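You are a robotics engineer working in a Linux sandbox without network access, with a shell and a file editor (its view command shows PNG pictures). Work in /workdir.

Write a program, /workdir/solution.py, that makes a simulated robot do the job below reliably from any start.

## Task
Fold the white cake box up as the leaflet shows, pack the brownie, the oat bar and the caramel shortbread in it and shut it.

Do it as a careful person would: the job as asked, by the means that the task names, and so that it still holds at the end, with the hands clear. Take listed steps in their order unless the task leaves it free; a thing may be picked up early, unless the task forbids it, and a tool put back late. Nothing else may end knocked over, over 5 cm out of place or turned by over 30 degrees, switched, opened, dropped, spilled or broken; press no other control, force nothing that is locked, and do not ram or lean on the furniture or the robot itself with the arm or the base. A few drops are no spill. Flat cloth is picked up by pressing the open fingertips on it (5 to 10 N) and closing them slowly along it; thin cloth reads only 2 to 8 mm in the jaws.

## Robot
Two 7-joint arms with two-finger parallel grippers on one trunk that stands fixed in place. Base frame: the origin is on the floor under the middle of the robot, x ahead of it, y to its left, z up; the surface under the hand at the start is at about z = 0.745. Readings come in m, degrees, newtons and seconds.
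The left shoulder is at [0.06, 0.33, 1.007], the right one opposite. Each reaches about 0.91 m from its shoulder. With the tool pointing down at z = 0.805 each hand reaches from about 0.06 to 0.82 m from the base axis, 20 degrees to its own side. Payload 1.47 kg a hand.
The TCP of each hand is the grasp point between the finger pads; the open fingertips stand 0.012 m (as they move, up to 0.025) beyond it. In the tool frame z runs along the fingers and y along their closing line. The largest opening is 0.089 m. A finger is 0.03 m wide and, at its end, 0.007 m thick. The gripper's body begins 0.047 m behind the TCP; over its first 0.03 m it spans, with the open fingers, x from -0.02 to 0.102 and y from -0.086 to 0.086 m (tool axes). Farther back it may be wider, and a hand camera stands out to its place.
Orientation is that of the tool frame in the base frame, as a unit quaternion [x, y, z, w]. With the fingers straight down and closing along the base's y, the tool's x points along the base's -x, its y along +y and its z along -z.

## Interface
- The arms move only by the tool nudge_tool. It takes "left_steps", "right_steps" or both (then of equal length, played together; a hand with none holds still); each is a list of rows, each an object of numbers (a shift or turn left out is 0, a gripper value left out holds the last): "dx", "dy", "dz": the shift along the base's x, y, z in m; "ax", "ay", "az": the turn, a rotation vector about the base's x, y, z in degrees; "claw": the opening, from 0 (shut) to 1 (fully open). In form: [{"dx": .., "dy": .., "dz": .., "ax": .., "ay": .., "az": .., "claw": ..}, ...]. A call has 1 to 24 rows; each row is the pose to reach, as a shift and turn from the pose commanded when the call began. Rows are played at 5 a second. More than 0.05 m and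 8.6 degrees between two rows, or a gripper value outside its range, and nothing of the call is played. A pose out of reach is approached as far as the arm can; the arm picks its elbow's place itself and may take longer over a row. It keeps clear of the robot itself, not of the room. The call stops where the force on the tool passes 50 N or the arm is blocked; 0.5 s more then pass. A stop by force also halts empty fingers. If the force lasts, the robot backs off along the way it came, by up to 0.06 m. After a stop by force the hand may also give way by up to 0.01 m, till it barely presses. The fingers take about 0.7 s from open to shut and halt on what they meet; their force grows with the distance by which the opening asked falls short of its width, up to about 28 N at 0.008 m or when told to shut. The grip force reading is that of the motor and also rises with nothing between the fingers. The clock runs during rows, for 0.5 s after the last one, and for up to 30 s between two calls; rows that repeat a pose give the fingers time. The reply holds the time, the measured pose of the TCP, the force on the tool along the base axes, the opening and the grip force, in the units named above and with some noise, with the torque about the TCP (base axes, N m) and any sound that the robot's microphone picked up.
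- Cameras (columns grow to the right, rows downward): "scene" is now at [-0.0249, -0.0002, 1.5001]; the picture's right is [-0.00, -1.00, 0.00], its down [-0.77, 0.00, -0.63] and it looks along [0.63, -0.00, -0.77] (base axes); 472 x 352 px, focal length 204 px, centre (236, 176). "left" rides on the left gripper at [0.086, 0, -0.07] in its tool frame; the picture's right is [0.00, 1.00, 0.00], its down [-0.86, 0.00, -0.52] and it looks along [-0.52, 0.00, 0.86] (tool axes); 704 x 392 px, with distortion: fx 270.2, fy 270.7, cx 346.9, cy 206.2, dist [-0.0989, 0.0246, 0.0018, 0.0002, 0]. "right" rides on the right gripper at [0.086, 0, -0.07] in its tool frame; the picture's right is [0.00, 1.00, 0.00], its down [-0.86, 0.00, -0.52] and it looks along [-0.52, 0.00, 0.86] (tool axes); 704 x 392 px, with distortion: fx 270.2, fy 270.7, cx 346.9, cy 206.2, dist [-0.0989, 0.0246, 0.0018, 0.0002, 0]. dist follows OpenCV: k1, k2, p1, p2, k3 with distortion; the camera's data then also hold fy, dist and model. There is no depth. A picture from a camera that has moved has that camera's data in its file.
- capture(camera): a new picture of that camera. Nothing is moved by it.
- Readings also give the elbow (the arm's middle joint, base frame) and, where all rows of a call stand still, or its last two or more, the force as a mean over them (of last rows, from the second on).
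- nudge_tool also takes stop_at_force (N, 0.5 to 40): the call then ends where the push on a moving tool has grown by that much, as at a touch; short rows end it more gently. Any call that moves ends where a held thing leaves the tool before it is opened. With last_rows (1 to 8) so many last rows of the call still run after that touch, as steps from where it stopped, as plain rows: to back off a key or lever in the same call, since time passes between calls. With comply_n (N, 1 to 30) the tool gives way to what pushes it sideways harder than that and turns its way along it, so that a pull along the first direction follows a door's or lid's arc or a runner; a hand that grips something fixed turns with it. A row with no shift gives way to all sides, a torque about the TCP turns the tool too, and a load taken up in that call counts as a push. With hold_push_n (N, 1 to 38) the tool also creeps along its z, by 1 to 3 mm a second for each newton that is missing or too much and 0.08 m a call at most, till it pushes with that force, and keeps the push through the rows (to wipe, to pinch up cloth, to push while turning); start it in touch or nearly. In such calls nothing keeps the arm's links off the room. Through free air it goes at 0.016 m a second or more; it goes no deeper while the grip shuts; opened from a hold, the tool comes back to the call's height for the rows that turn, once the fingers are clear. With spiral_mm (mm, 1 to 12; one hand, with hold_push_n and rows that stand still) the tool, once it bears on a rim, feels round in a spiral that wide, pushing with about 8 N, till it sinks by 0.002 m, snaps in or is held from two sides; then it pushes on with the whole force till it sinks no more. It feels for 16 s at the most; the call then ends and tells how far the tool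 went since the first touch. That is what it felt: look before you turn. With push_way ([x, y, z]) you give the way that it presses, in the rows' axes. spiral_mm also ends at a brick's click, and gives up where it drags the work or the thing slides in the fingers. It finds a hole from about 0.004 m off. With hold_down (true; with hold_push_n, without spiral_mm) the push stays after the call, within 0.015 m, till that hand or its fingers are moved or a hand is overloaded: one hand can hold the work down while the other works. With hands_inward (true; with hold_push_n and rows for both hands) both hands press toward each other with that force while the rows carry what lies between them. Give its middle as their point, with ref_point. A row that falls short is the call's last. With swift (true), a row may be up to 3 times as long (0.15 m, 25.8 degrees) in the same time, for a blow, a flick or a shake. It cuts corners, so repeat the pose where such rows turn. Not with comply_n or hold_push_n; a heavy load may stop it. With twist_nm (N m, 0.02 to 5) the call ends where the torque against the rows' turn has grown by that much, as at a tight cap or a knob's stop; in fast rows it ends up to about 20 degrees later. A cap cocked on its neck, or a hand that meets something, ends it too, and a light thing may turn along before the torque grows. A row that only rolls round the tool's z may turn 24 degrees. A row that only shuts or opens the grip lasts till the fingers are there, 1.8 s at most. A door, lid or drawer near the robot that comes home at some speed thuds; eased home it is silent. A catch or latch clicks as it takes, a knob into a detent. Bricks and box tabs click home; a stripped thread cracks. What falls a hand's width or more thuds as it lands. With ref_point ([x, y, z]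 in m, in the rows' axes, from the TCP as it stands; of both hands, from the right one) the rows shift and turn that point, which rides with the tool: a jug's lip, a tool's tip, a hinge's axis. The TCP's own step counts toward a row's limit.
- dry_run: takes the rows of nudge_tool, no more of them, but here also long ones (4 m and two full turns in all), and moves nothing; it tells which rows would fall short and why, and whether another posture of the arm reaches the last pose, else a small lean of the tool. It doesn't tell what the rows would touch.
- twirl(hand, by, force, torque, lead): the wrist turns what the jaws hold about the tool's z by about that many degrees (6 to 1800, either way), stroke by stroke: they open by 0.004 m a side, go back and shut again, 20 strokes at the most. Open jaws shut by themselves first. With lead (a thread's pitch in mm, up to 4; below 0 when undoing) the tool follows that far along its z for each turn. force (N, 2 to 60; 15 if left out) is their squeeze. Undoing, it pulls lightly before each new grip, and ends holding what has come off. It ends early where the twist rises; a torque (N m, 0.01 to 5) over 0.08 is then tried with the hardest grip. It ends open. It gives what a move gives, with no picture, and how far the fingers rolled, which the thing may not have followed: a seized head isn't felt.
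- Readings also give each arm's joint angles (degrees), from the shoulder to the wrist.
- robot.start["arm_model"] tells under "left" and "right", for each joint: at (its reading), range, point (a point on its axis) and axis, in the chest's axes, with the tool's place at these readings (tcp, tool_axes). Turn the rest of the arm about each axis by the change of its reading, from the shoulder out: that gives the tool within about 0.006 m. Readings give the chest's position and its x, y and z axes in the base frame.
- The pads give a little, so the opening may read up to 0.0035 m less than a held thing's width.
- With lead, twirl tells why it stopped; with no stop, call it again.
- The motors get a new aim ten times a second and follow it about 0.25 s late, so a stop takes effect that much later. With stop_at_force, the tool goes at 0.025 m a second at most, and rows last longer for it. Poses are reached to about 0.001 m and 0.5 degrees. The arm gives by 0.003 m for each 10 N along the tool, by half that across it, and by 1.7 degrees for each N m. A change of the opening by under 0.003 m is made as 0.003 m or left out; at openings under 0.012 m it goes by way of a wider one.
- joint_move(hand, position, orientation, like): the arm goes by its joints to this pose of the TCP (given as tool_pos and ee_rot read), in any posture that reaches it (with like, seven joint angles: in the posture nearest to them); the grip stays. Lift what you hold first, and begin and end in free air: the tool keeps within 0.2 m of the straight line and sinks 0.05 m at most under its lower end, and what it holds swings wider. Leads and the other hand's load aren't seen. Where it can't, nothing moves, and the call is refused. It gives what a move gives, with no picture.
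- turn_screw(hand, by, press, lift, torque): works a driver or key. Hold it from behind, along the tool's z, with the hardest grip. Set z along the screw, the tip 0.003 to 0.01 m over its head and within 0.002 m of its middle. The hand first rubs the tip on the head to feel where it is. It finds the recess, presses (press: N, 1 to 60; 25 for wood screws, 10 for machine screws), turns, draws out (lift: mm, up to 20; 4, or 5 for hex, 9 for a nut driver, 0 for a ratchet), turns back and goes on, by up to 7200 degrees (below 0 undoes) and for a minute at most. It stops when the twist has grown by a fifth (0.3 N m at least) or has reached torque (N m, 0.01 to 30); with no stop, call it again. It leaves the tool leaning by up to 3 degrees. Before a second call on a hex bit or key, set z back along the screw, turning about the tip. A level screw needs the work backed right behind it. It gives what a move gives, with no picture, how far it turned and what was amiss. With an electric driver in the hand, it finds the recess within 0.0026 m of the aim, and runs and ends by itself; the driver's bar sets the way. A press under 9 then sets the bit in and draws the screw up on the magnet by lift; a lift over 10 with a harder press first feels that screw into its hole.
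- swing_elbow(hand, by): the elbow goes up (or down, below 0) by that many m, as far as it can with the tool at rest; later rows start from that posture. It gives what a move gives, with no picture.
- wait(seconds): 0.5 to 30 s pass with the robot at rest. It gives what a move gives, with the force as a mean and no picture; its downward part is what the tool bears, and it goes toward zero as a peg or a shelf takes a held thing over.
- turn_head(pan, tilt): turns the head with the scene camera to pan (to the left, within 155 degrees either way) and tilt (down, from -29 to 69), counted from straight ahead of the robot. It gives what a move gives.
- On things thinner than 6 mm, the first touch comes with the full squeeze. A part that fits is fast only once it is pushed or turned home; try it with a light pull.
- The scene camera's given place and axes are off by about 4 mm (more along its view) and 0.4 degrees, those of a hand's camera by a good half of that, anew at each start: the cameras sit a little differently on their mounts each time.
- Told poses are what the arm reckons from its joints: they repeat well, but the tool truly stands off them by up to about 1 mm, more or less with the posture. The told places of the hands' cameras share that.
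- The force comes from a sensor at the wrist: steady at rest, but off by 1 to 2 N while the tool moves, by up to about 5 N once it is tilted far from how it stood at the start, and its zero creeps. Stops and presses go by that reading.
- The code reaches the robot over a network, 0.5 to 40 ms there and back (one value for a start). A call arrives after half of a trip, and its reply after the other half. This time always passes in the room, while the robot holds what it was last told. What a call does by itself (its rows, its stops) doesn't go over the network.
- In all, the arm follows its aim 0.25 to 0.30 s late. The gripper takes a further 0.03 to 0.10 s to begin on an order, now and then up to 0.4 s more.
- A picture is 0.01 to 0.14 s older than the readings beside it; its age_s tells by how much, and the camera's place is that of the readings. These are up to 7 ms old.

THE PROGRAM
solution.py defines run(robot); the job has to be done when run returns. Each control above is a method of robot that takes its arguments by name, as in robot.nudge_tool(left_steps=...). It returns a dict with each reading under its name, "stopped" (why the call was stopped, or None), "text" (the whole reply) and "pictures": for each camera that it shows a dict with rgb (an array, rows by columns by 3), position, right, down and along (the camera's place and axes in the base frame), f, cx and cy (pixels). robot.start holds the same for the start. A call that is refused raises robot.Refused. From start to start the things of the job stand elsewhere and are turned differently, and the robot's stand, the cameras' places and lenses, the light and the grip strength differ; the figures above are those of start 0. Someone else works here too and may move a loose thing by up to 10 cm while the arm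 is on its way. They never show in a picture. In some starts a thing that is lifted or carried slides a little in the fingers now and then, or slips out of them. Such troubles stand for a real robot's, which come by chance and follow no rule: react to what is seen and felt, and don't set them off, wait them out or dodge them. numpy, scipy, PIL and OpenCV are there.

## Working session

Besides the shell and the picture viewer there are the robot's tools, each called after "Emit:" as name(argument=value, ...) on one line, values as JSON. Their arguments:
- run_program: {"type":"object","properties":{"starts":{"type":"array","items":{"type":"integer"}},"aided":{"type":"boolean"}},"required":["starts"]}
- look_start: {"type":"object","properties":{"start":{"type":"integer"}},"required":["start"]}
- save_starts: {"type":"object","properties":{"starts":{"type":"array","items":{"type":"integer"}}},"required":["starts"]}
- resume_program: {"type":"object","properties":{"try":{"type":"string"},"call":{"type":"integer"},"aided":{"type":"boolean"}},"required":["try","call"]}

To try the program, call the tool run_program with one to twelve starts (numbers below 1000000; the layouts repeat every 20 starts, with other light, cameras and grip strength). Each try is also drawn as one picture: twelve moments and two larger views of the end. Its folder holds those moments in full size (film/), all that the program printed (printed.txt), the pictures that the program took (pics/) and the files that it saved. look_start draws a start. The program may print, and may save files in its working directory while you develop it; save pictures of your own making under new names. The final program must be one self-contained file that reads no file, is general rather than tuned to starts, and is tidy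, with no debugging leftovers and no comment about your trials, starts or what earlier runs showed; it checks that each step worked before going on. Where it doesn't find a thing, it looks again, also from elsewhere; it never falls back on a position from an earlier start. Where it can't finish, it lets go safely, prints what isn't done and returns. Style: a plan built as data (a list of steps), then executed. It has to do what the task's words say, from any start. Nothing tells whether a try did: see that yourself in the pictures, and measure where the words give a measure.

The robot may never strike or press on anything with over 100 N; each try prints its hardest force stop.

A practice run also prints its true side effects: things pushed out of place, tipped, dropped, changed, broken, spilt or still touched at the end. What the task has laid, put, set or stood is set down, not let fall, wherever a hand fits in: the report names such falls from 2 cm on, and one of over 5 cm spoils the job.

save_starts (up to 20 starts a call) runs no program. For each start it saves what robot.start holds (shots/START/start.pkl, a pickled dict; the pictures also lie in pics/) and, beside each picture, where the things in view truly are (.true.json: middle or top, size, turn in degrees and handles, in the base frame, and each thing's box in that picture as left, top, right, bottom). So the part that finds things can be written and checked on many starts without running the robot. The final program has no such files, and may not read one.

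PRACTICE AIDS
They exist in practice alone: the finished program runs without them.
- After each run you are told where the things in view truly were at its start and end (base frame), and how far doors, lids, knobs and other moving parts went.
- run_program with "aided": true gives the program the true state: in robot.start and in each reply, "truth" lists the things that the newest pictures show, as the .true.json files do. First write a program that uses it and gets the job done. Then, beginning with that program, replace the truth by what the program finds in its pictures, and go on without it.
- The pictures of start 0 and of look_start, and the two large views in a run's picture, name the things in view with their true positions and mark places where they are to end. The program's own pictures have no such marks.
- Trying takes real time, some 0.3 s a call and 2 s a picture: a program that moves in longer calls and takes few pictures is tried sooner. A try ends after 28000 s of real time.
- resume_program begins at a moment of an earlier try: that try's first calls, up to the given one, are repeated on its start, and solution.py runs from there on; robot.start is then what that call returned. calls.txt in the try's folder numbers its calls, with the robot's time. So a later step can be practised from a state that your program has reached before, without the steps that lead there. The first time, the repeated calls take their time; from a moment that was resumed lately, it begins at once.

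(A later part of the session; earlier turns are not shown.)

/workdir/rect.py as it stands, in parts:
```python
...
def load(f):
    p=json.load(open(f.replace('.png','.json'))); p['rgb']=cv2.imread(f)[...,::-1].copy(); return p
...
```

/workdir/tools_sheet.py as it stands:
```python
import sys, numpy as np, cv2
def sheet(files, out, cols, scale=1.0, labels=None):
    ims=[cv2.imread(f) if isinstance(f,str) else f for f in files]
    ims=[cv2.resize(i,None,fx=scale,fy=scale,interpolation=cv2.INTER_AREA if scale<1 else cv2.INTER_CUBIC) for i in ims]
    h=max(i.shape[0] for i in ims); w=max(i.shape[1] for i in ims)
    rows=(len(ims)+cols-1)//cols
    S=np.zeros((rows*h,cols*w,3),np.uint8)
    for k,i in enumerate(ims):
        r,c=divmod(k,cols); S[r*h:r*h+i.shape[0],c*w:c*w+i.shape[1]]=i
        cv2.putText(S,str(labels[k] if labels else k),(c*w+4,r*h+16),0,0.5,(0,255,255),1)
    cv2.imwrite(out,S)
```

View /workdir/view/a.png

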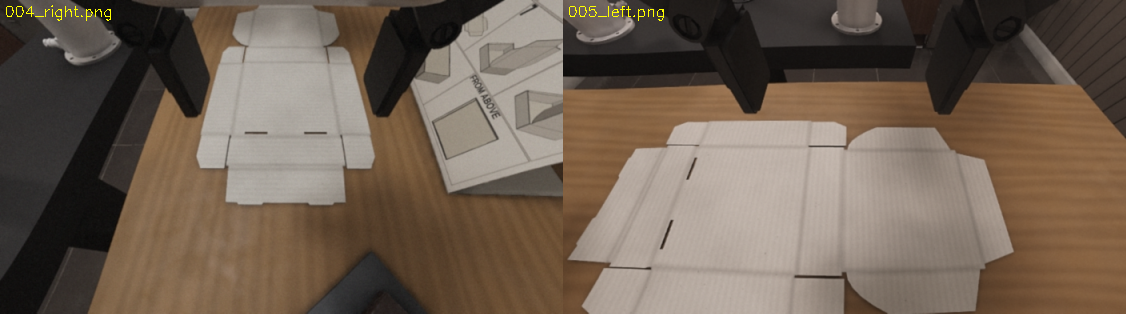

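```bash
cd /workdir; ls; echo ------; cat dev/lib0.py; echo ------; cat dev/steps.py; echo ------; cat dev/e3.py
```

```text
dev
geo.py
pics
rect.py
runs
shots
show.py
solution.py
start0
tools_sheet.py
top.py
view
------
import numpy as np
from scipy.spatial.transform import Rotation as R, Slerp
np.set_printoptions(precision=1,suppress=True,linewidth=200)
FULL=88.9
def tip_reach(w):
    a=np.arccos((w/2-9.0)/55.0)
    return 55.0*np.sin(a)-29.9
def aim(along,cam):
    z=np.array(along,float); z/=np.linalg.norm(z)
    x=np.array(cam,float); x-=z*(x@z); x/=np.linalg.norm(x)
    return R.from_matrix(np.column_stack([x,np.cross(z,x),z]))
def rot(ax,deg): return R.from_euler(ax,deg,degrees=True)
def down(cam_az): return aim([0,0,-1],[np.cos(np.radians(cam_az)),np.sin(np.radians(cam_az)),0])
class Rig:
    def __init__(s,robot):
        s.robot=robot; s.last=robot.start; s.cmd={}; s.w={}
        for h in('left','right'): s.sync(h); s.w[h]=s.last[h+'_gripper_width']*1000
        s.o=np.zeros(3); s.R=R.identity(); s.T={}; s.note(s.last)
    def note(s,r):
        s.last=r
        s.T={t['name'].replace('white cake box ',''):t for t in r.get('truth',[])}
    def pose(s,h): return np.array(s.last[h+'_tool_pos'])*1000,R.from_quat(s.last[h+'_ee_rot'])
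    def sync(s,h): s.cmd[h]=s.pose(h)
    def frame_truth(s):
        b=s.T['white cake box']; P={'left side':(-86.5,0),'right side':(86.5,0),'front wall':(0,-91.5),'back wall':(0,91.5)}
        A=[(0,0)];B=[b['centre'][:2]]
        for n,p in P.items():
            if n in s.T: A.append(p);B.append(s.T[n]['pivot'][:2])
        if 'lid' in s.T and abs(s.T['back wall']['now'])<1 and abs(s.T['lid']['now'])<1: A+= [(0,229.4),(0,142.6)]; B+=[s.T['lid']['centre'][:2],s.T['lid']['pivot'][:2]]
        A=np.array(A,float);B=np.array(B)*1000;a=A-A.mean(0);b=B-B.mean(0)
        yaw=np.arctan2((a[:,0]*b[:,1]-a[:,1]*b[:,0]).sum(),(a*b).sum())
        s.R=R.from_euler('z',yaw); s.o=np.r_[B.mean(0),745.0]-s.R.apply(np.r_[A.mean(0),0])
        print('frame',s.o,round(np.degrees(yaw),2))
    def P(s,p,r,w,ref=(0,0,0)):
        """box-frame point p of tool point ref (x, finger side/offset y, z beyond tip)"""
        Rw=s.R*r
        return (s.o+s.R.apply(np.array(p,float))-Rw.apply(np.array([ref[0],ref[1],tip_reach(w)+ref[2]])),Rw,w)
    def tip(s,h,ref=(0,0,0)):
        p,r=s.pose(h); w=s.last[h+'_gripper_width']*1000
        return s.R.inv().apply(p+r.apply([ref[0],ref[1],tip_reach(w)+ref[2]])-s.o)
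    def force(s,h): return s.R.inv().apply(s.last[h+'_force'])
    def dense(s,h,way,step,turn):
        out=[];p0,r0=s.cmd[h];w0=s.w[h]
        for p,r,w in way:
            rv=(r*r0.inv()).as_rotvec()
            n=int(max(np.linalg.norm(p-p0)/step,np.degrees(np.linalg.norm(rv))/turn,1e-9)-1e-6)+1
            for i in range(1,n+1): out.append((p0+(p-p0)*i/n,R.from_rotvec(rv*i/n)*r0,w0+(w-w0)*i/n))
            p0,r0,w0=p,r,w
        return out
    def go(s,step=35,turn=8,left=None,right=None,**opt):
        paths={h:s.dense(h,w,step,turn) for h,w in(('left',left),('right',right)) if w}
        n=max(map(len,paths.values()))
        for h in paths: paths[h]+=[paths[h][-1]]*(n-len(paths[h]))
        for k in range(0,n,24):
            arg={}; start={h:(*s.cmd[h],s.w[h]) for h in paths}
            for h,pa in paths.items():
                p0,r0=s.cmd[h]; rows=[]
                for p,r,w in pa[k:k+24]:
                    d=(p-p0)/1000; a=(r*r0.inv()).as_rotvec(degrees=True)
                    rows.append(dict(zip(('dx','dy','dz','ax','ay','az','claw'),map(float,(*d,*a,np.clip(w/FULL,0,1))))))
                arg[h+'_steps']=rows; s.cmd[h]=(p,r); s.w[h]=w
            s.note(s.robot.nudge_tool(**arg,**opt))
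            extra=[l for l in s.last['text'].split('\n') if not l.startswith(('t:','left_','right_','chest','head pan','left joints','right joints','stops so far')) and 'as much as was asked' not in l]
            if extra: print('  NOTE',extra)
            if s.last['stopped']:
                if 'now the measured one' in s.last['stopped']:
                    for h in s.cmd: s.sync(h)
                    raise RuntimeError(s.last['stopped'])
                for h,pa in paths.items():
                    pts=[start[h]]+pa[k:k+24]; q=s.pose(h)[0]; best=None
                    for (a,ra,wa),(b,rb,wb) in zip(pts,pts[1:]):
                        f=np.clip((q-a)@(b-a)/max((b-a)@(b-a),1e-9),0,1); c=a+f*(b-a); e=np.linalg.norm(q-c)
                        if best is None or e<best[0]: best=(e,c,R.from_rotvec((rb*ra.inv()).as_rotvec()*f)*ra,wa+f*(wb-wa))
                    s.cmd[h]=best[1:3]; s.w[h]=best[3]
                return s.last['stopped']
    def jump(s,h,P,like=None):
        p,r,w=P; kw={'like':like} if like else {}
        s.note(s.robot.joint_move(hand=h,position=list(map(float,p/1000)),orientation=list(map(float,r.as_quat())),**kw)); s.cmd[h]=(p,r)
        print('jump',h,s.last['stopped'],s.last[h+'_joint angles'],s.pose(h)[0]-p)
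    def snap(s,c):
        r=s.robot.capture(camera=c); 
        if 'truth' in r: s.T={t['name'].replace('white cake box ',''):t for t in r.get('truth',[])}
        return r['pictures'][c]
    def angles(s):
        ab=lambda n:''.join(x[0] for x in n.split()).upper() if n!='lid' else 'lid'
        b=s.T.get('white cake box')
        return ' '.join(f"{ab(n)}={t['now']:.0f}" for n,t in sorted(s.T.items()) if 'now' in t and abs(t['now'])>0.4)+(f" | box {s.R.inv().apply(np.array(b['centre'])*1000-s.o)} {b['yaw']} t{b['tilt']}" if b else '')
    def say(s,tag,h,ref=(0,0,0)):
        print(tag,'tip',s.tip(h,ref),'err',s.R.inv().apply(s.pose(h)[0]-s.cmd[h][0]),'F',s.force(h),'w',round(s.last[h+'_gripper_width']*1000,1),s.angles(), s.last.get('sound',''))
    def hold(s,h,n,lean=(0,0)):
        s.note(s.robot.nudge_tool(**{h+'_steps':[{'dx':0.0}]*6},hold_push_n=n,hold_down=True,push_way=[0,0,-1]))
        for i in range(2):
            f=np.array(s.last[h+'_force'])[:2]+s.R.apply([*lean,0])[:2]; d=f/2.5/1000
            if np.linalg.norm(f)<1.5: break
            s.note(s.robot.nudge_tool(**{h+'_steps':[{'dx':float(d[0]),'dy':float(d[1])}]*4},hold_push_n=n,hold_down=True,push_way=[0,0,-1]))
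        s.say(' hold',h)
        s.sync(h)
------
UP=np.array([0,0,1.])
cs=lambda a:(np.cos(np.radians(a)),np.sin(np.radians(a)))
class Plane:
    def __init__(s,g,h,hinge,out,r,w,ref):
        s.g,s.h,s.hinge,s.out,s.r,s.w,s.ref=g,h,np.array([*hinge,0.]),np.array([*out,0.]),r,w,ref
    def at(s,d,z): return s.g.P(s.hinge+s.out*d+UP*z,s.r,s.w,s.ref)
    def go(s,pts,**k): return s.g.go(**{s.h:[s.at(*p) for p in pts]},**k)
    def meas(s,tag):
        g=s.g;t=g.tip(s.h,s.ref)-s.hinge; f=g.force(s.h); m,f=np.array([t@s.out,t[2]]),np.array([f@s.out,f[2]])
        if tag: print(tag,m,f,g.angles(),g.last.get('sound',''))
        return m,f
def lift(p,L0,N=14,angles=(10,20,30,40)):
    p.go([(L0+6,70),(L0+6,5)])
    p.go([(L0+6,-3)],step=1.5,stop_at_force=1.5)
    z0=p.meas('')[0][1]
    c=np.array([L0-N/3,z0-0.5]); p.go([(L0+6,z0),c],step=2)
    for i in range(3):
        m,f=p.meas('')
        c+=[-(N-f[0])/2.0,(z0-m[1])+max(0,f[1]-1)/3.5]; p.go([c],step=2)
    m,f=p.meas('loaded'); off=c-m; L=m[0]
    def arc(a):
        c,s=cs(a); return np.array([(L+off[0])*c-off[1]*s,z0+(L+off[0])*s+off[1]*c])
    for a in angles:
        p.go([arc(a-5),arc(a)],step=5); m,f=p.meas(f'arc {a}')
    p.go([(L0+6,m[1]-6)],step=5); return p.meas('released')
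def over(p,L0,a0,end,ztop=37.5,pre=4):
    p.go([(L0+6,2),(L0*cs(a0)[0]-pre,2)],step=4); p.meas('under')
    pts=[]
    for a in range(a0+10,91,10):
        c,s=cs(a); pts.append((L0*c+1.5*s-pre,min(ztop,2+L0*(s-cs(a0)[1])*0.9)))
    p.go(pts[:3],step=4); p.meas('push'); p.go(pts[3:],step=6); p.meas('push')
    bend(p,end,ztop)
def bend(p,a,z):
    c,s=cs(a); want=np.array([((z-1.5)*c+1.5)/s,z]); cmd=want-[2,0]
    p.go([cmd],step=5); m,f=p.meas('over')
    if m[0]>want[0]+0.5: p.go([cmd+want-m]); p.meas('over')
    p.go([(12,z)],step=5); p.meas(' free')
def ear(g,h,sx,sy,r,end=112,z=12,rad=42):
    # swing the ear at corner (sx,sy) inward with the shut finger's corner
    pts=[]
    for a in list(range(-10,end,10))+[end]:
        c,s=cs(a); d=np.array([-sx*s,sy*c,0]); n=np.array([sx*c,sy*s,0])
        nt=r.inv().apply(n); reach=15*abs(nt[0])+7*abs(nt[1])
        corner=r.apply([-15*np.sign(nt[0]),-7*np.sign(nt[1]),0])
        q=np.array([sx*86.5,sy*88.2,z])+d*rad+n*(1.5+reach)
        pts.append(g.P(q,r,0))
    up=lambda P:(P[0]+UP*70,P[1],P[2])
    g.go(**{h:[up(pts[0]),pts[0]]})
    g.go(**{h:pts[1:7]},step=10); g.say('ear',h)
    g.go(**{h:pts[7:]},step=10); g.say('ear',h)
    g.go(**{h:[pts[-2],pts[-3],pts[-4],up(pts[-4])]}); g.say('ear free',h)
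------
def run(robot):
    g=Rig(robot); g.frame_truth()
    rL=down(0); rR=down(-90)
    g.jump('right',g.P([0,-200,200],rR,FULL),like=[30,20,0,90,0,70,130])
    g.jump('left',g.P([0,150,200],rL,FULL),like=[20,20,0,90,0,70,0])
    g.snap('right'); g.snap('left'); g.frame_truth()
    rH=rot('x',20)*rR
    g.go(right=[g.P([0,-15,15],rH,40)],left=[g.P([140,80,100],rL,0)])
    g.go(right=[g.P([0,-15,8],rH,40)],step=2); g.hold('right',28,(4,0)); g.frame_truth()
    p=Plane(g,'left',(86.5,20),(1,0),rot('y',1.5)*rL,0,(-15,0,0))
    lift(p,51.5,angles=(20,40)); over(p,51.5,12,112); p.go([(12,80)])
    rL=down(150)
    g.go(left=[g.P([100,130,100],down(0),0),g.P([-140,130,100],rL,0),g.P([-150,60,100],rL,0)]); 
    g.hold('right',28,(-4,0)); g.frame_truth()
    rL=down(180)
    p=Plane(g,'left',(-86.5,0),(-1,0),rot('y',-1.5)*rL,0,(-15,0,0))
    lift(p,51.5,angles=(20,40)); over(p,51.5,12,112); p.go([(12,80)])
    g.snap('right'); g.say('hold','right')
    # swap: left holds, right turns the front ears in
    rH2=rot('x',-20)*down(90)
    g.go(right=[g.P([0,-15,80],rH,40),g.P([0,-170,100],rR,0)])
    g.go(left=[g.P([0,40,100],rH2,40),g.P([0,40,15],rH2,40)])
    g.go(left=[g.P([0,40,8],rH2,40)],step=2); g.hold('left',20); g.snap('right'); g.frame_truth()
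    ear(g,'right',-1,-1,rR); ear(g,'right',1,-1,rR)
    g.go(right=[g.P([0,-200,100],rR,0)]); g.snap('right'); g.say('end','left')
```

```bash
cd /workdir; cat show.py; cat rect.py; cat geo.py; cat top.py; ls runs; ls runs/011*; cat shots/1/pics/000_scene.true.json | head -150
```

```text
import sys,glob,cv2
from tools_sheet import sheet
run=sorted(glob.glob('runs/*'))[-1] if sys.argv[1]=='last' else glob.glob('runs/%s*'%sys.argv[1])[0]
fs=[f for f in sorted(glob.glob(run+'/pics/*.png')) if '/000_' not in f]
sel=sys.argv[2] if len(sys.argv)>2 else ':'
fs=eval('fs[%s]'%sel) if ':' in sel else [fs[int(i)] for i in sel.split(',')]
cols=int(sys.argv[3]) if len(sys.argv)>3 else 2
sc=float(sys.argv[4]) if len(sys.argv)>4 else 1
ims=[cv2.imread(f) if 'scene' in f else cv2.rotate(cv2.imread(f),cv2.ROTATE_180) for f in fs]
sheet(ims,'view/a.png',cols,sc,[f.split('/')[-1] for f in fs]); print(run,len(fs))
import json,numpy as np,cv2
def load(f):
    p=json.load(open(f.replace('.png','.json'))); p['rgb']=cv2.imread(f)[...,::-1].copy(); return p
def project(p,P):
    d=P-np.array(p['position']); z=d@np.array(p['along']); x=d@np.array(p['right'])/z; y=d@np.array(p['down'])/z
    if 'dist' in p:
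        k1,k2,p1,p2,k3=p['dist']; r2=x*x+y*y; g=1+k1*r2+k2*r2*r2+k3*r2**3
        x,y=x*g+2*p1*x*y+p2*(r2+2*x*x), y*g+p1*(r2+2*y*y)+2*p2*x*y
    return np.stack([p['f']*x+p['cx'],p.get('fy',p['f'])*y+p['cy']],-1)
def rectify(p,c,yaw,z,xr,yr,s):
    X,Y=np.meshgrid(np.arange(xr[1],xr[0],-s),np.arange(yr[1],yr[0],-s),indexing='ij')
    a=np.radians(yaw)
    P=np.stack([c[0]+np.cos(a)*X-np.sin(a)*Y,c[1]+np.sin(a)*X+np.cos(a)*Y,np.full_like(X,z)],-1)
    uv=project(p,P).astype(np.float32)
    return cv2.remap(p['rgb'],uv[...,0]-.5,uv[...,1]-.5,cv2.INTER_CUBIC)
if __name__=='__main__':
    p=load('runs/002_start1/pics/011_left.png')
    s=1/3000
    im=rectify(p,[0.5713,0.1643],-14.3,0.748,(-.16,.16),(-.22,.38),s)[...,::-1].copy()
    im=cv2.convertScaleAbs(im,alpha=1.4)
    for y in range(-200,380,20):
        u=int((0.38-y/1000)/s); cv2.line(im,(u,0),(u,12),(0,255,255)); cv2.putText(im,str(y),(u-12,24),0,.4,(0,255,255))
    for x in range(-140,160,20):
        v=int((0.16-x/1000)/s); cv2.line(im,(0,v),(12,v),(0,255,255)); cv2.putText(im,str(x),(14,v+4),0,.4,(0,255,255))
    for y in range(-200,380,20):
        for x in range(-140,160,20): cv2.circle(im,(int((0.38-y/1000)/s),int((0.16-x/1000)/s)),1,(0,0,255),-1)
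    cv2.imwrite('view/a.png',im)
import json,glob,numpy as np,collections
acc=collections.defaultdict(list)
for i in range(20):
    T={}
    for c in ['scene','left','right']:
        for t in json.load(open(f'shots/{i}/pics/000_{c}.true.json'))['things']: T[t['name']]=t
    b=T['white cake box']; c=np.array(b['centre'][:2])
    a=np.array(T['white cake box lid']['centre'][:2])-np.array(T['white cake box inner wall']['centre'][:2]) if 'white cake box lid' in T and 'white cake box inner wall' in T else None
    y=np.arctan2(a[1],a[0])-np.pi/2 if a is not None else np.radians(b['yaw'])
    Rm=np.array([[np.cos(y),np.sin(y)],[-np.sin(y),np.cos(y)]])
    for n,t in T.items():
        if n.startswith('white'):
            for k in ['centre','pivot','top']:
                if k in t: acc[n,k].append(Rm@(np.array(t[k][:2])-c))
            if 'handles' in t: acc[n,'handle'].append(Rm@(np.array(t['handles'][0][:2])-c))
for k,v in sorted(acc.items()): print(k,len(v),np.round(np.mean(v,0)*1000,1),np.round(np.std(v,0)*1000,1))
from rect import *
from tools_sheet import sheet
ims=[]
s=1/330
for i in range(20):
    p=load(f'shots/{i}/pics/000_scene.png')
    im=rectify(p,[0,0],0,0.746,(.15,1.0),(-.55,.65),s)[...,::-1].copy()
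    im=cv2.convertScaleAbs(im,alpha=1.3)
    px=lambda x,y:(int((.65-y)/s),int((1-x)/s))
    for y,c in((.33,(255,0,0)),(-.33,(0,0,255))): cv2.circle(im,px(.06,y),int(.70/s),c,1)
    for x in(.3,.4,.5,.6,.7):
        for y in np.arange(-.4,.61,.1): cv2.circle(im,px(x,y),1 if abs(y)>.01 else 2,(0,255,0),-1)
    ims.append(im)
sheet(ims,'view/a.png',4)
002_start1
003_start1
004_start2
005_start2
006_start2
007_start2
008_start2
009_start2
010_start2
011_start2
calls.txt
film
film.png
pics
printed.txt
solution.py
{"time_s": 0.0, "things": [{"name": "white cake box", "centre": [0.571, 0.164, 0.746], "size": [0.173, 0.183, 0.003], "yaw": -14.0, "tilt": 0, "foot_top_z": [0.745, 0.748], "box": [165, 162, 223, 203]}, {"name": "brownie", "centre": [0.643, -0.114, 0.765], "size": [0.055, 0.055, 0.024], "yaw": 159.0, "tilt": 0, "foot_top_z": [0.753, 0.777], "box": [255, 158, 271, 173]}, {"name": "white cake box inside", "top": [0.572, 0.166, 0.748], "size": [0.146, 0.146], "yaw": -14.0}, {"name": "oat bar", "centre": [0.605, -0.196, 0.764], "size": [0.085, 0.045, 0.022], "yaw": 152.0, "tilt": 0, "foot_top_z": [0.753, 0.775], "box": [275, 162, 292, 182]}, {"name": "caramel shortbread", "centre": [0.567, -0.278, 0.764], "size": [0.072, 0.042, 0.022], "yaw": 157.0, "tilt": 0, "foot_top_z": [0.753, 0.775], "box": [298, 170, 313, 189]}, {"name": "white cake box left side", "centre": [0.463, 0.192, 0.746], "moves": "turns", "axis": [0.25, 0.97, 0.0], "pivot": [0.488, 0.186, 0.746], "now": 0.0, "shut_open": [90.0, 0.0], "box": [160, 193, 209, 215]}, {"name": "white cake box left back ear", "centre": [0.492, 0.305, 0.746], "handles": [[0.507, 0.324, 0.746]], "moves": "turns", "axis": [0.97, -0.25, 0.0], "pivot": [0.484, 0.278, 0.746], "now": 0.0, "shut_open": [90.0, 0.0], "box": [148, 191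, 166, 204]}, {"name": "white cake box left front ear", "centre": [0.434, 0.078, 0.746], "handles": [[0.438, 0.054, 0.746]], "moves": "turns", "axis": [-0.97, 0.25, 0.0], "pivot": [0.44, 0.107, 0.746], "now": -0.0, "shut_open": [90.0, 0.0], "box": [205, 204, 224, 217]}, {"name": "serving slate", "centre": [0.605, -0.196, 0.749], "size": [0.125, 0.28, 0.008], "yaw": 155.0, "tilt": 0, "foot_top_z": [0.745, 0.753], "box": [246, 154, 320, 198]}, {"name": "white cake box inner wall", "centre": [0.528, -0.005, 0.746], "handles": [[0.524, -0.021, 0.746]], "moves": "turns", "axis": [-0.97, 0.25, 0.0], "pivot": [0.534, 0.02, 0.746], "now": 0.0, "shut_open": [90.0, 0.0], "box": [225, 173, 247, 208]}, {"name": "white cake box front wall", "centre": [0.542, 0.051, 0.746], "moves": "turns", "axis": [-0.97, 0.25, 0.0], "pivot": [0.549, 0.076, 0.746], "now": -0.0, "shut_open": [90.0, 0.0], "box": [210, 170, 235, 206]}, {"name": "white cake box back wall", "centre": [0.601, 0.278, 0.746], "moves": "turns", "axis": [0.97, -0.25, 0.0], "pivot": [0.594, 0.253, 0.746], "now": -0.0, "shut_open": [90.0, 0.0], "box": [153, 160, 182, 193]}, {"name": "white cake box wall top", "centre": [0.535, 0.023, 0.746], "moves": "turns", "axis": [-0.97, 0.25, 0.0], "pivot": [0.536, 0.026, 0.746], "now": -0.0, "shut_open": [90.0, 0.0], "box": [224, 172, 236, 206]}, {"name": "white cake box left lid wing", "centre": [0.531, 0.415, 0.746], "handles": [[0.519, 0.43, 0.746]], "moves": "turns", "axis": [0.25, 0.97, 0.0], "pivot": [0.549, 0.407, 0.746], "now": 0.0, "shut_open": [90.0, 0.0], "box": [114, 182, 152, 196]}, {"name": "white cake box right side", "centre": [0.68, 0.136, 0.746], "moves": "turns", "axis": [-0.25, -0.97, 0.0], "pivot": [0.655, 0.143, 0.746], "now": 0.0, "shut_open": [90.0, 0.0], "box": [183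, 154, 225, 169]}, {"name": "white cake box lid", "centre": [0.628, 0.386, 0.746], "moves": "turns", "axis": [0.97, -0.25, 0.0], "pivot": [0.607, 0.302, 0.746], "now": 0.0, "shut_open": [90.0, 0.0], "box": [115, 156, 171, 190]}]}
```

View /workdir/runs/011_start2/film.png

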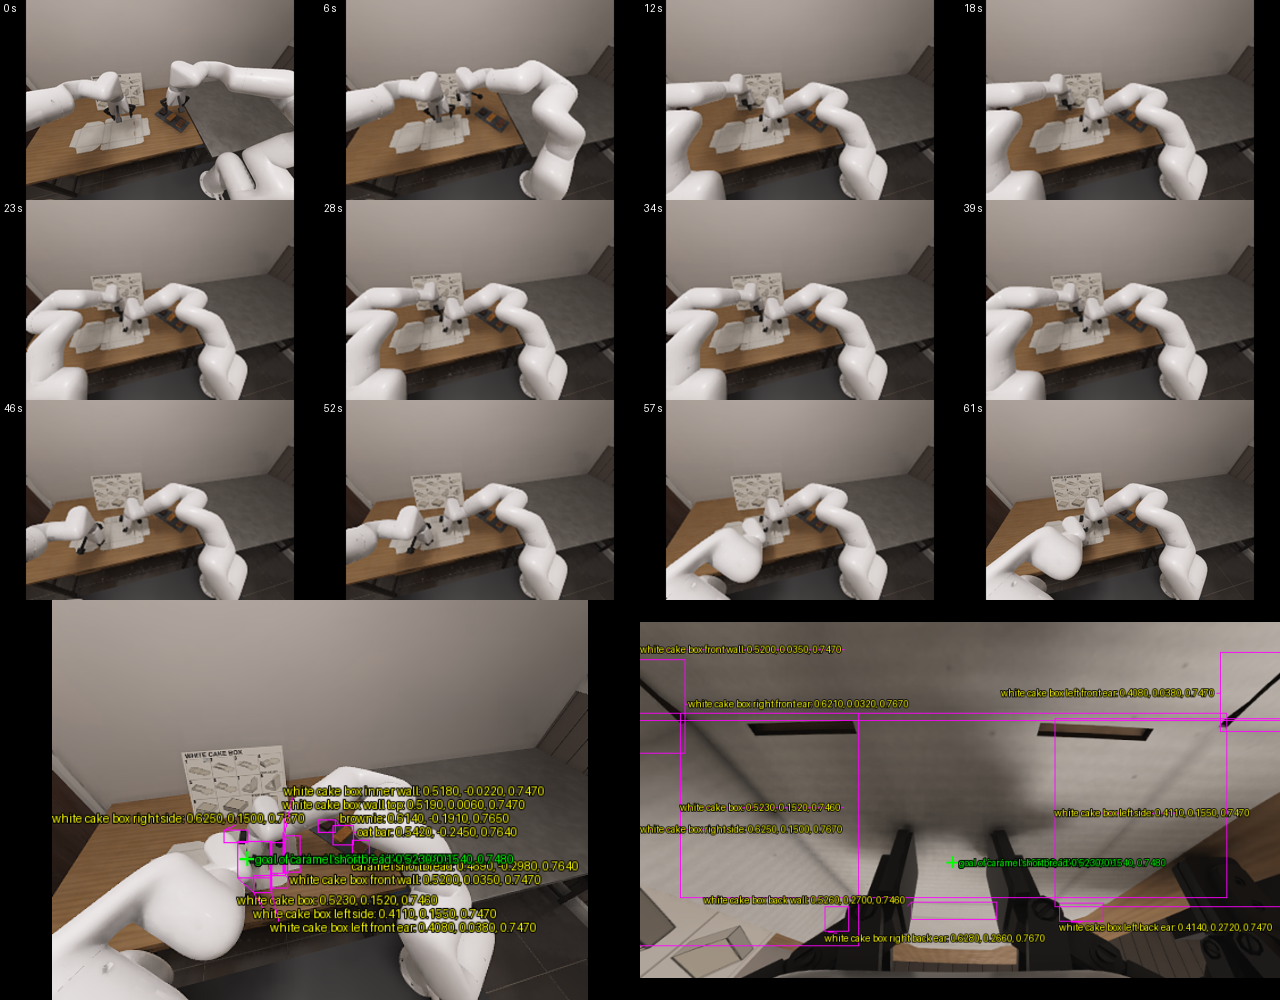

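```bash
cd /workdir; cat runs/011_start2/printed.txt; cat runs/011_start2/calls.txt | cut -c1-200; ls runs/011_start2/film runs/011_start2/pics; ls start0 start0/pics pics
```

```text
frame [517.8 151.6 745. ] -1.13
jump right None [36.4, 12.8, -5.0, 102.7, 1.1, 64.6, 122.1] [ 0.3 -0.1 -0.2]
jump left None [9.8, -0.7, -6.3, 119.3, 0.1, 61.5, 2.4] [ 0.2  0.2 -0.1]
frame [518.  151.6 745. ] -1.24
 hold tip [  1.7 -14.    7.8] err [ 1.5  0.9 -0.5] F [-5.4 -2.8 28.4] w 42.9  | box [1.  0.4 1. ] -1.0 t0 
frame [518.6 152.4 745. ] -0.96
loaded [50.5  1.4] [13.7  0. ] RS=1 | box [-0.6  0.6  1. ] -1.0 t0 
arc 20 [48.  13.8] [14.2 -1.6] RS=15 | box [-0.6  0.6  1. ] -1.0 t0 
arc 40 [41.6 28.7] [11.5  1.6] RS=34 | box [-0.6  0.6  1. ] -1.0 t0 
released [56.8 22.7] [-0.3  0.1] RS=12 | box [-0.6  0.6  1. ] -1.0 t0 
under [48.5  2.9] [4.1 0.2] RS=14 | box [-0.6  0.6  1. ] -1.0 t0 
push [38.2 24.3] [ 6.6 -1. ] RS=41 | box [-0.6  0.6  1. ] -1.0 t0 
push [ 6.7 39.6] [3.9 1.8] RS=83 | box [-0.6  0.6  1. ] -1.0 t0 
over [-12.9  38. ] [ 5.2 -0.7] RS=110 | box [-0.6  0.6  1. ] -1.0 t0 
 free [12.4 37.4] [ 1.4 -0.5] RS=76 | box [-0.6  0.6  1. ] -1.0 t0 
 hold tip [ -0.5 -14.1   7.9] err [-1.9  0.6 -0.1] F [-0.3  0.5 27.7] w 43.5 RS=54 | box [-0.6  0.6  1. ] -1.0 t0 
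frame [518.2 153.  745. ] -0.64
loaded [48.5  1.3] [12.5  0.2] LS=1 RS=54 | box [1.8 0.  1. ] -1.0 t0 
  NOTE ['stopped in row 3 (right hand): the force on the tool passed its limit at 50 N (the readings are from after the stop); the commanded pose is now the measured one']
Traceback (most recent call last):
  File "solution.py", line 165, in run
    lift(p,51.5,angles=(20,40)); over(p,51.5,12,112); p.go([(12,80)])
    ~~~~^^^^^^^^^^^^^^^^^^^^^^^
  File "solution.py", line 121, in lift
    p.go([arc(a-5),arc(a)],step=5); m,f=p.meas(f'arc {a}')
    ~~~~^^^^^^^^^^^^^^^^^^^^^^^^^^
  File "solution.py", line 104, in go
    def go(s,pts,**k): return s.g.go(**{s.h:[s.at(*p) for p in pts]},**k)
                              ~~~~~~^^^^^^^^^^^^^^^^^^^^^^^^^^^^^^^^^^^^^
  File "solution.py", line 68, in go
    raise RuntimeError(s.last['stopped'])
RuntimeError: stopped in row 3 (right hand): the force on the tool passed its limit at 50 N (the readings are from after the stop); the commanded pose is now the measured one
1 5.8 s joint_move
2 9.5 s joint_move
3 9.6 s capture
4 9.6 s capture
5 11.9 s nudge_tool
6 13.2 s nudge_tool
7 14.9 s nudge_tool
8 16.2 s nudge_tool
9 17.6 s nudge_tool
10 19.1 s nudge_tool
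11 20.7 s nudge_tool
12 22.6 s nudge_tool
13 23.5 s nudge_tool
14 24.4 s nudge_tool
15 25.2 s nudge_tool
16 26.5 s nudge_tool
17 27.8 s nudge_tool
18 29.4 s nudge_tool
19 31.7 s nudge_tool
20 33.8 s nudge_tool
21 36.0 s nudge_tool
22 37.3 s nudge_tool
23 39.0 s nudge_tool
24 40.7 s nudge_tool
25 46.2 s nudge_tool
26 47.1 s nudge_tool
27 48.9 s nudge_tool
28 50.2 s nudge_tool
29 51.5 s nudge_tool
30 54.0 s nudge_tool
31 55.5 s nudge_tool
32 57.5 s nudge_tool
33 58.4 s nudge_tool
34 59.1 s nudge_tool
35 60.0 s nudge_tool
36 61.0 s nudge_tool
runs/011_start2/film:
00_0s.png
01_6s.png
02_12s.png
03_18s.png
04_23s.png
05_28s.png
06_34s.png
07_39s.png
08_46s.png
09_52s.png
10_57s.png
11_61s.png

runs/011_start2/pics:
000_left.json
000_left.png
000_right.json
000_right.png
000_scene.json
000_scene.png
004_right.json
004_right.png
005_left.json
005_left.png
pics:

start0:
pics

start0/pics:
000_left.json
000_left.png
000_right.json
000_right.png
000_scene.json
000_scene.png
```

```bash
cd /workdir; cat tools_sheet.py; ls runs/*/pics | head -100; ls shots/0 shots/0/pics; python3 - <<'E'
import pickle
s=pickle.load(open('shots/0/start.pkl','rb'))
print(s.keys())
print(s['text'][:3000])
print(s['arm_model'])
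E
```

```text
import sys, numpy as np, cv2
def sheet(files, out, cols, scale=1.0, labels=None):
    ims=[cv2.imread(f) if isinstance(f,str) else f for f in files]
    ims=[cv2.resize(i,None,fx=scale,fy=scale,interpolation=cv2.INTER_AREA if scale<1 else cv2.INTER_CUBIC) for i in ims]
    h=max(i.shape[0] for i in ims); w=max(i.shape[1] for i in ims)
    rows=(len(ims)+cols-1)//cols
    S=np.zeros((rows*h,cols*w,3),np.uint8)
    for k,i in enumerate(ims):
        r,c=divmod(k,cols); S[r*h:r*h+i.shape[0],c*w:c*w+i.shape[1]]=i
        cv2.putText(S,str(labels[k] if labels else k),(c*w+4,r*h+16),0,0.5,(0,255,255),1)
    cv2.imwrite(out,S)
runs/002_start1/pics:
000_left.json
000_left.png
000_right.json
000_right.png
000_scene.json
000_scene.png
002_left.json
002_left.png
004_left.json
004_left.png
007_left.json
007_left.png
009_left.json
009_left.png
011_left.json
011_left.png
012_scene.json
012_scene.png

runs/003_start1/pics:
000_left.json
000_left.png
000_right.json
000_right.png
000_scene.json
000_scene.png
003_left.json
003_left.png
006_left.json
006_left.png
008_left.json
008_left.png
010_left.json
010_left.png
015_right.json
015_right.png
018_right.json
018_right.png
020_right.json
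020_right.png
022_right.json
022_right.png
025_right.json
025_right.png

runs/004_start2/pics:
000_left.json
000_left.png
000_right.json
000_right.png
000_scene.json
000_scene.png
005_right.json
005_right.png
006_left.json
006_left.png
032_right.json
032_right.png
037_right.json
037_right.png
044_right.json
044_right.png
051_right.json
051_right.png

runs/005_start2/pics:
000_left.json
000_left.png
000_right.json
000_right.png
000_scene.json
000_scene.png
005_right.json
005_right.png
006_left.json
006_left.png
031_right.json
031_right.png
061_right.json
061_right.png
062_left.json
062_left.png

runs/006_start2/pics:
000_left.json
000_left.png
000_right.json
000_right.png
000_scene.json
000_scene.png
005_right.json
005_right.png
006_left.json
006_left.png
032_right.json
032_right.png
061_right.json
061_right.png
062_left.json
shots/0:
pics
start.pkl

shots/0/pics:
000_left.json
000_left.png
000_left.true.json
000_right.json
000_right.png
000_right.true.json
000_scene.json
000_scene.png
000_scene.true.json
dict_keys(['stopped', 'text', 't', 'left_tool_pos', 'left_ee_rot', 'left_force', 'left_moment', 'left_gripper_width', 'left_grasp_force', 'left_joint angles', 'left_elbow', 'right_tool_pos', 'right_ee_rot', 'right_force', 'right_moment', 'right_gripper_width', 'right_grasp_force', 'right_joint angles', 'right_elbow', 'chest position', 'chest axes', 'head pan, tilt', 'pictures', 'arm_model'])
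t: 0.0
left_tool_pos: [0.3716, 0.124, 1.0806]
left_ee_rot: [0.0, 1.0, 0.0, 0.0]
left_force: [0.0, 0.0, 0.0]
left_moment: [0.0, 0.0, 0.0]
left_gripper_width: 0.0888
left_grasp_force: 0.1
left_joint angles: [60.9, -22.3, -22.0, 118.4, -8.3, 82.4, -138.5]
left_elbow: [0.045, 0.3969, 1.297]
right_tool_pos: [0.4306, -0.316, 1.019]
right_ee_rot: [0.0, 1.0, 0.0, 0.0]
right_force: [0.0, 0.0, 0.0]
right_moment: [0.0, 0.0, 0.0]
right_gripper_width: 0.0888
right_grasp_force: 0.0
right_joint angles: [-65.3, -39.2, 52.2, 127.2, 30.3, 80.8, 154.3]
right_elbow: [0.0309, -0.1669, 1.2549]
chest position: [0.0002, 0.0001, 1.0071]
chest axes: [[1.0, 0.0004, 0.0], [-0.0004, 1.0, 0.0], [0.0, 0.0, 1.0]]
head pan, tilt: [-0.1, 50.8]
{'left': {'at': [60.91, -22.26, -22.05, 118.43, -8.25, 82.41, -138.52], 'range': [[-175.0, 175.0], [-116.0, 118.0], [-175.0, 175.0], [-3.0, 181.0], [-175.0, 175.0], [-95.0, 178.0], [-175.0, 175.0]], 'point': [[0.06, 0.33, 0.0], [0.06, 0.33, 0.0], [0.006, 0.427, 0.2712], [0.0452, 0.3972, 0.2896], [0.3145, 0.174, 0.3205], [0.3145, 0.174, 0.3205], [0.3715, 0.1237, 0.2235]], 'axis': [[0.0, 0.0, -1.0], [0.8739, 0.4861, 0.0], [0.1841, -0.331, -0.9255], [0.6411, 0.7542, -0.1422], [-0.7428, 0.6564, 0.1319], [0.6622, 0.7494, 0.0001], [-0.0003, 0.0001, 1.0]], 'slides': [False, False, False, False, False, False, False], 'tcp': [0.3715, 0.1237, 0.0737], 'tool_axes': [[-1.0, -0.0002, -0.0003], [-0.0002, 1.0, -0.0001], [0.0003, -0.0001, -1.0]]}, 'right': {'at': [-65.29, -39.15, 52.17, 127.18, 30.34, 80.78, 154.32], 'range': [[-175.0, 175.0], [-116.0, 118.0], [-175.0, 175.0], [-3.0, 181.0], [-175.0, 175.0], [-95.0, 178.0], [-175.0, 175.0]], 'point': [[0.06, -0.33, 0.0], [0.06, -0.33, 0.0], [-0.0173, -0.1619, 0.2272], [0.0308, -0.1673, 0.2475], [0.3621, -0.2832, 0.2587], [0.3621,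 -0.2832, 0.2587], [0.4306, -0.3161, 0.1617]], 'axis': [[0.0, 0.0, 1.0], [0.9084, 0.4181, 0.0], [-0.264, 0.5736, 0.7755], [0.3011, 0.8128, -0.4987], [0.8896, -0.4278, -0.1601], [0.4334, 0.9012, 0.0], [0.0001, -0.0001, -1.0]], 'slides': [False, False, False, False, False, False, False], 'tcp': [0.4306, -0.3161, 0.0119], 'tool_axes': [[-1.0, 0.0001, -0.0001], [0.0001, 1.0, -0.0001], [0.0001, -0.0001, -1.0]]}}
```

```bash
cd /workdir; python3 top.py
```

```text
(no output)
```

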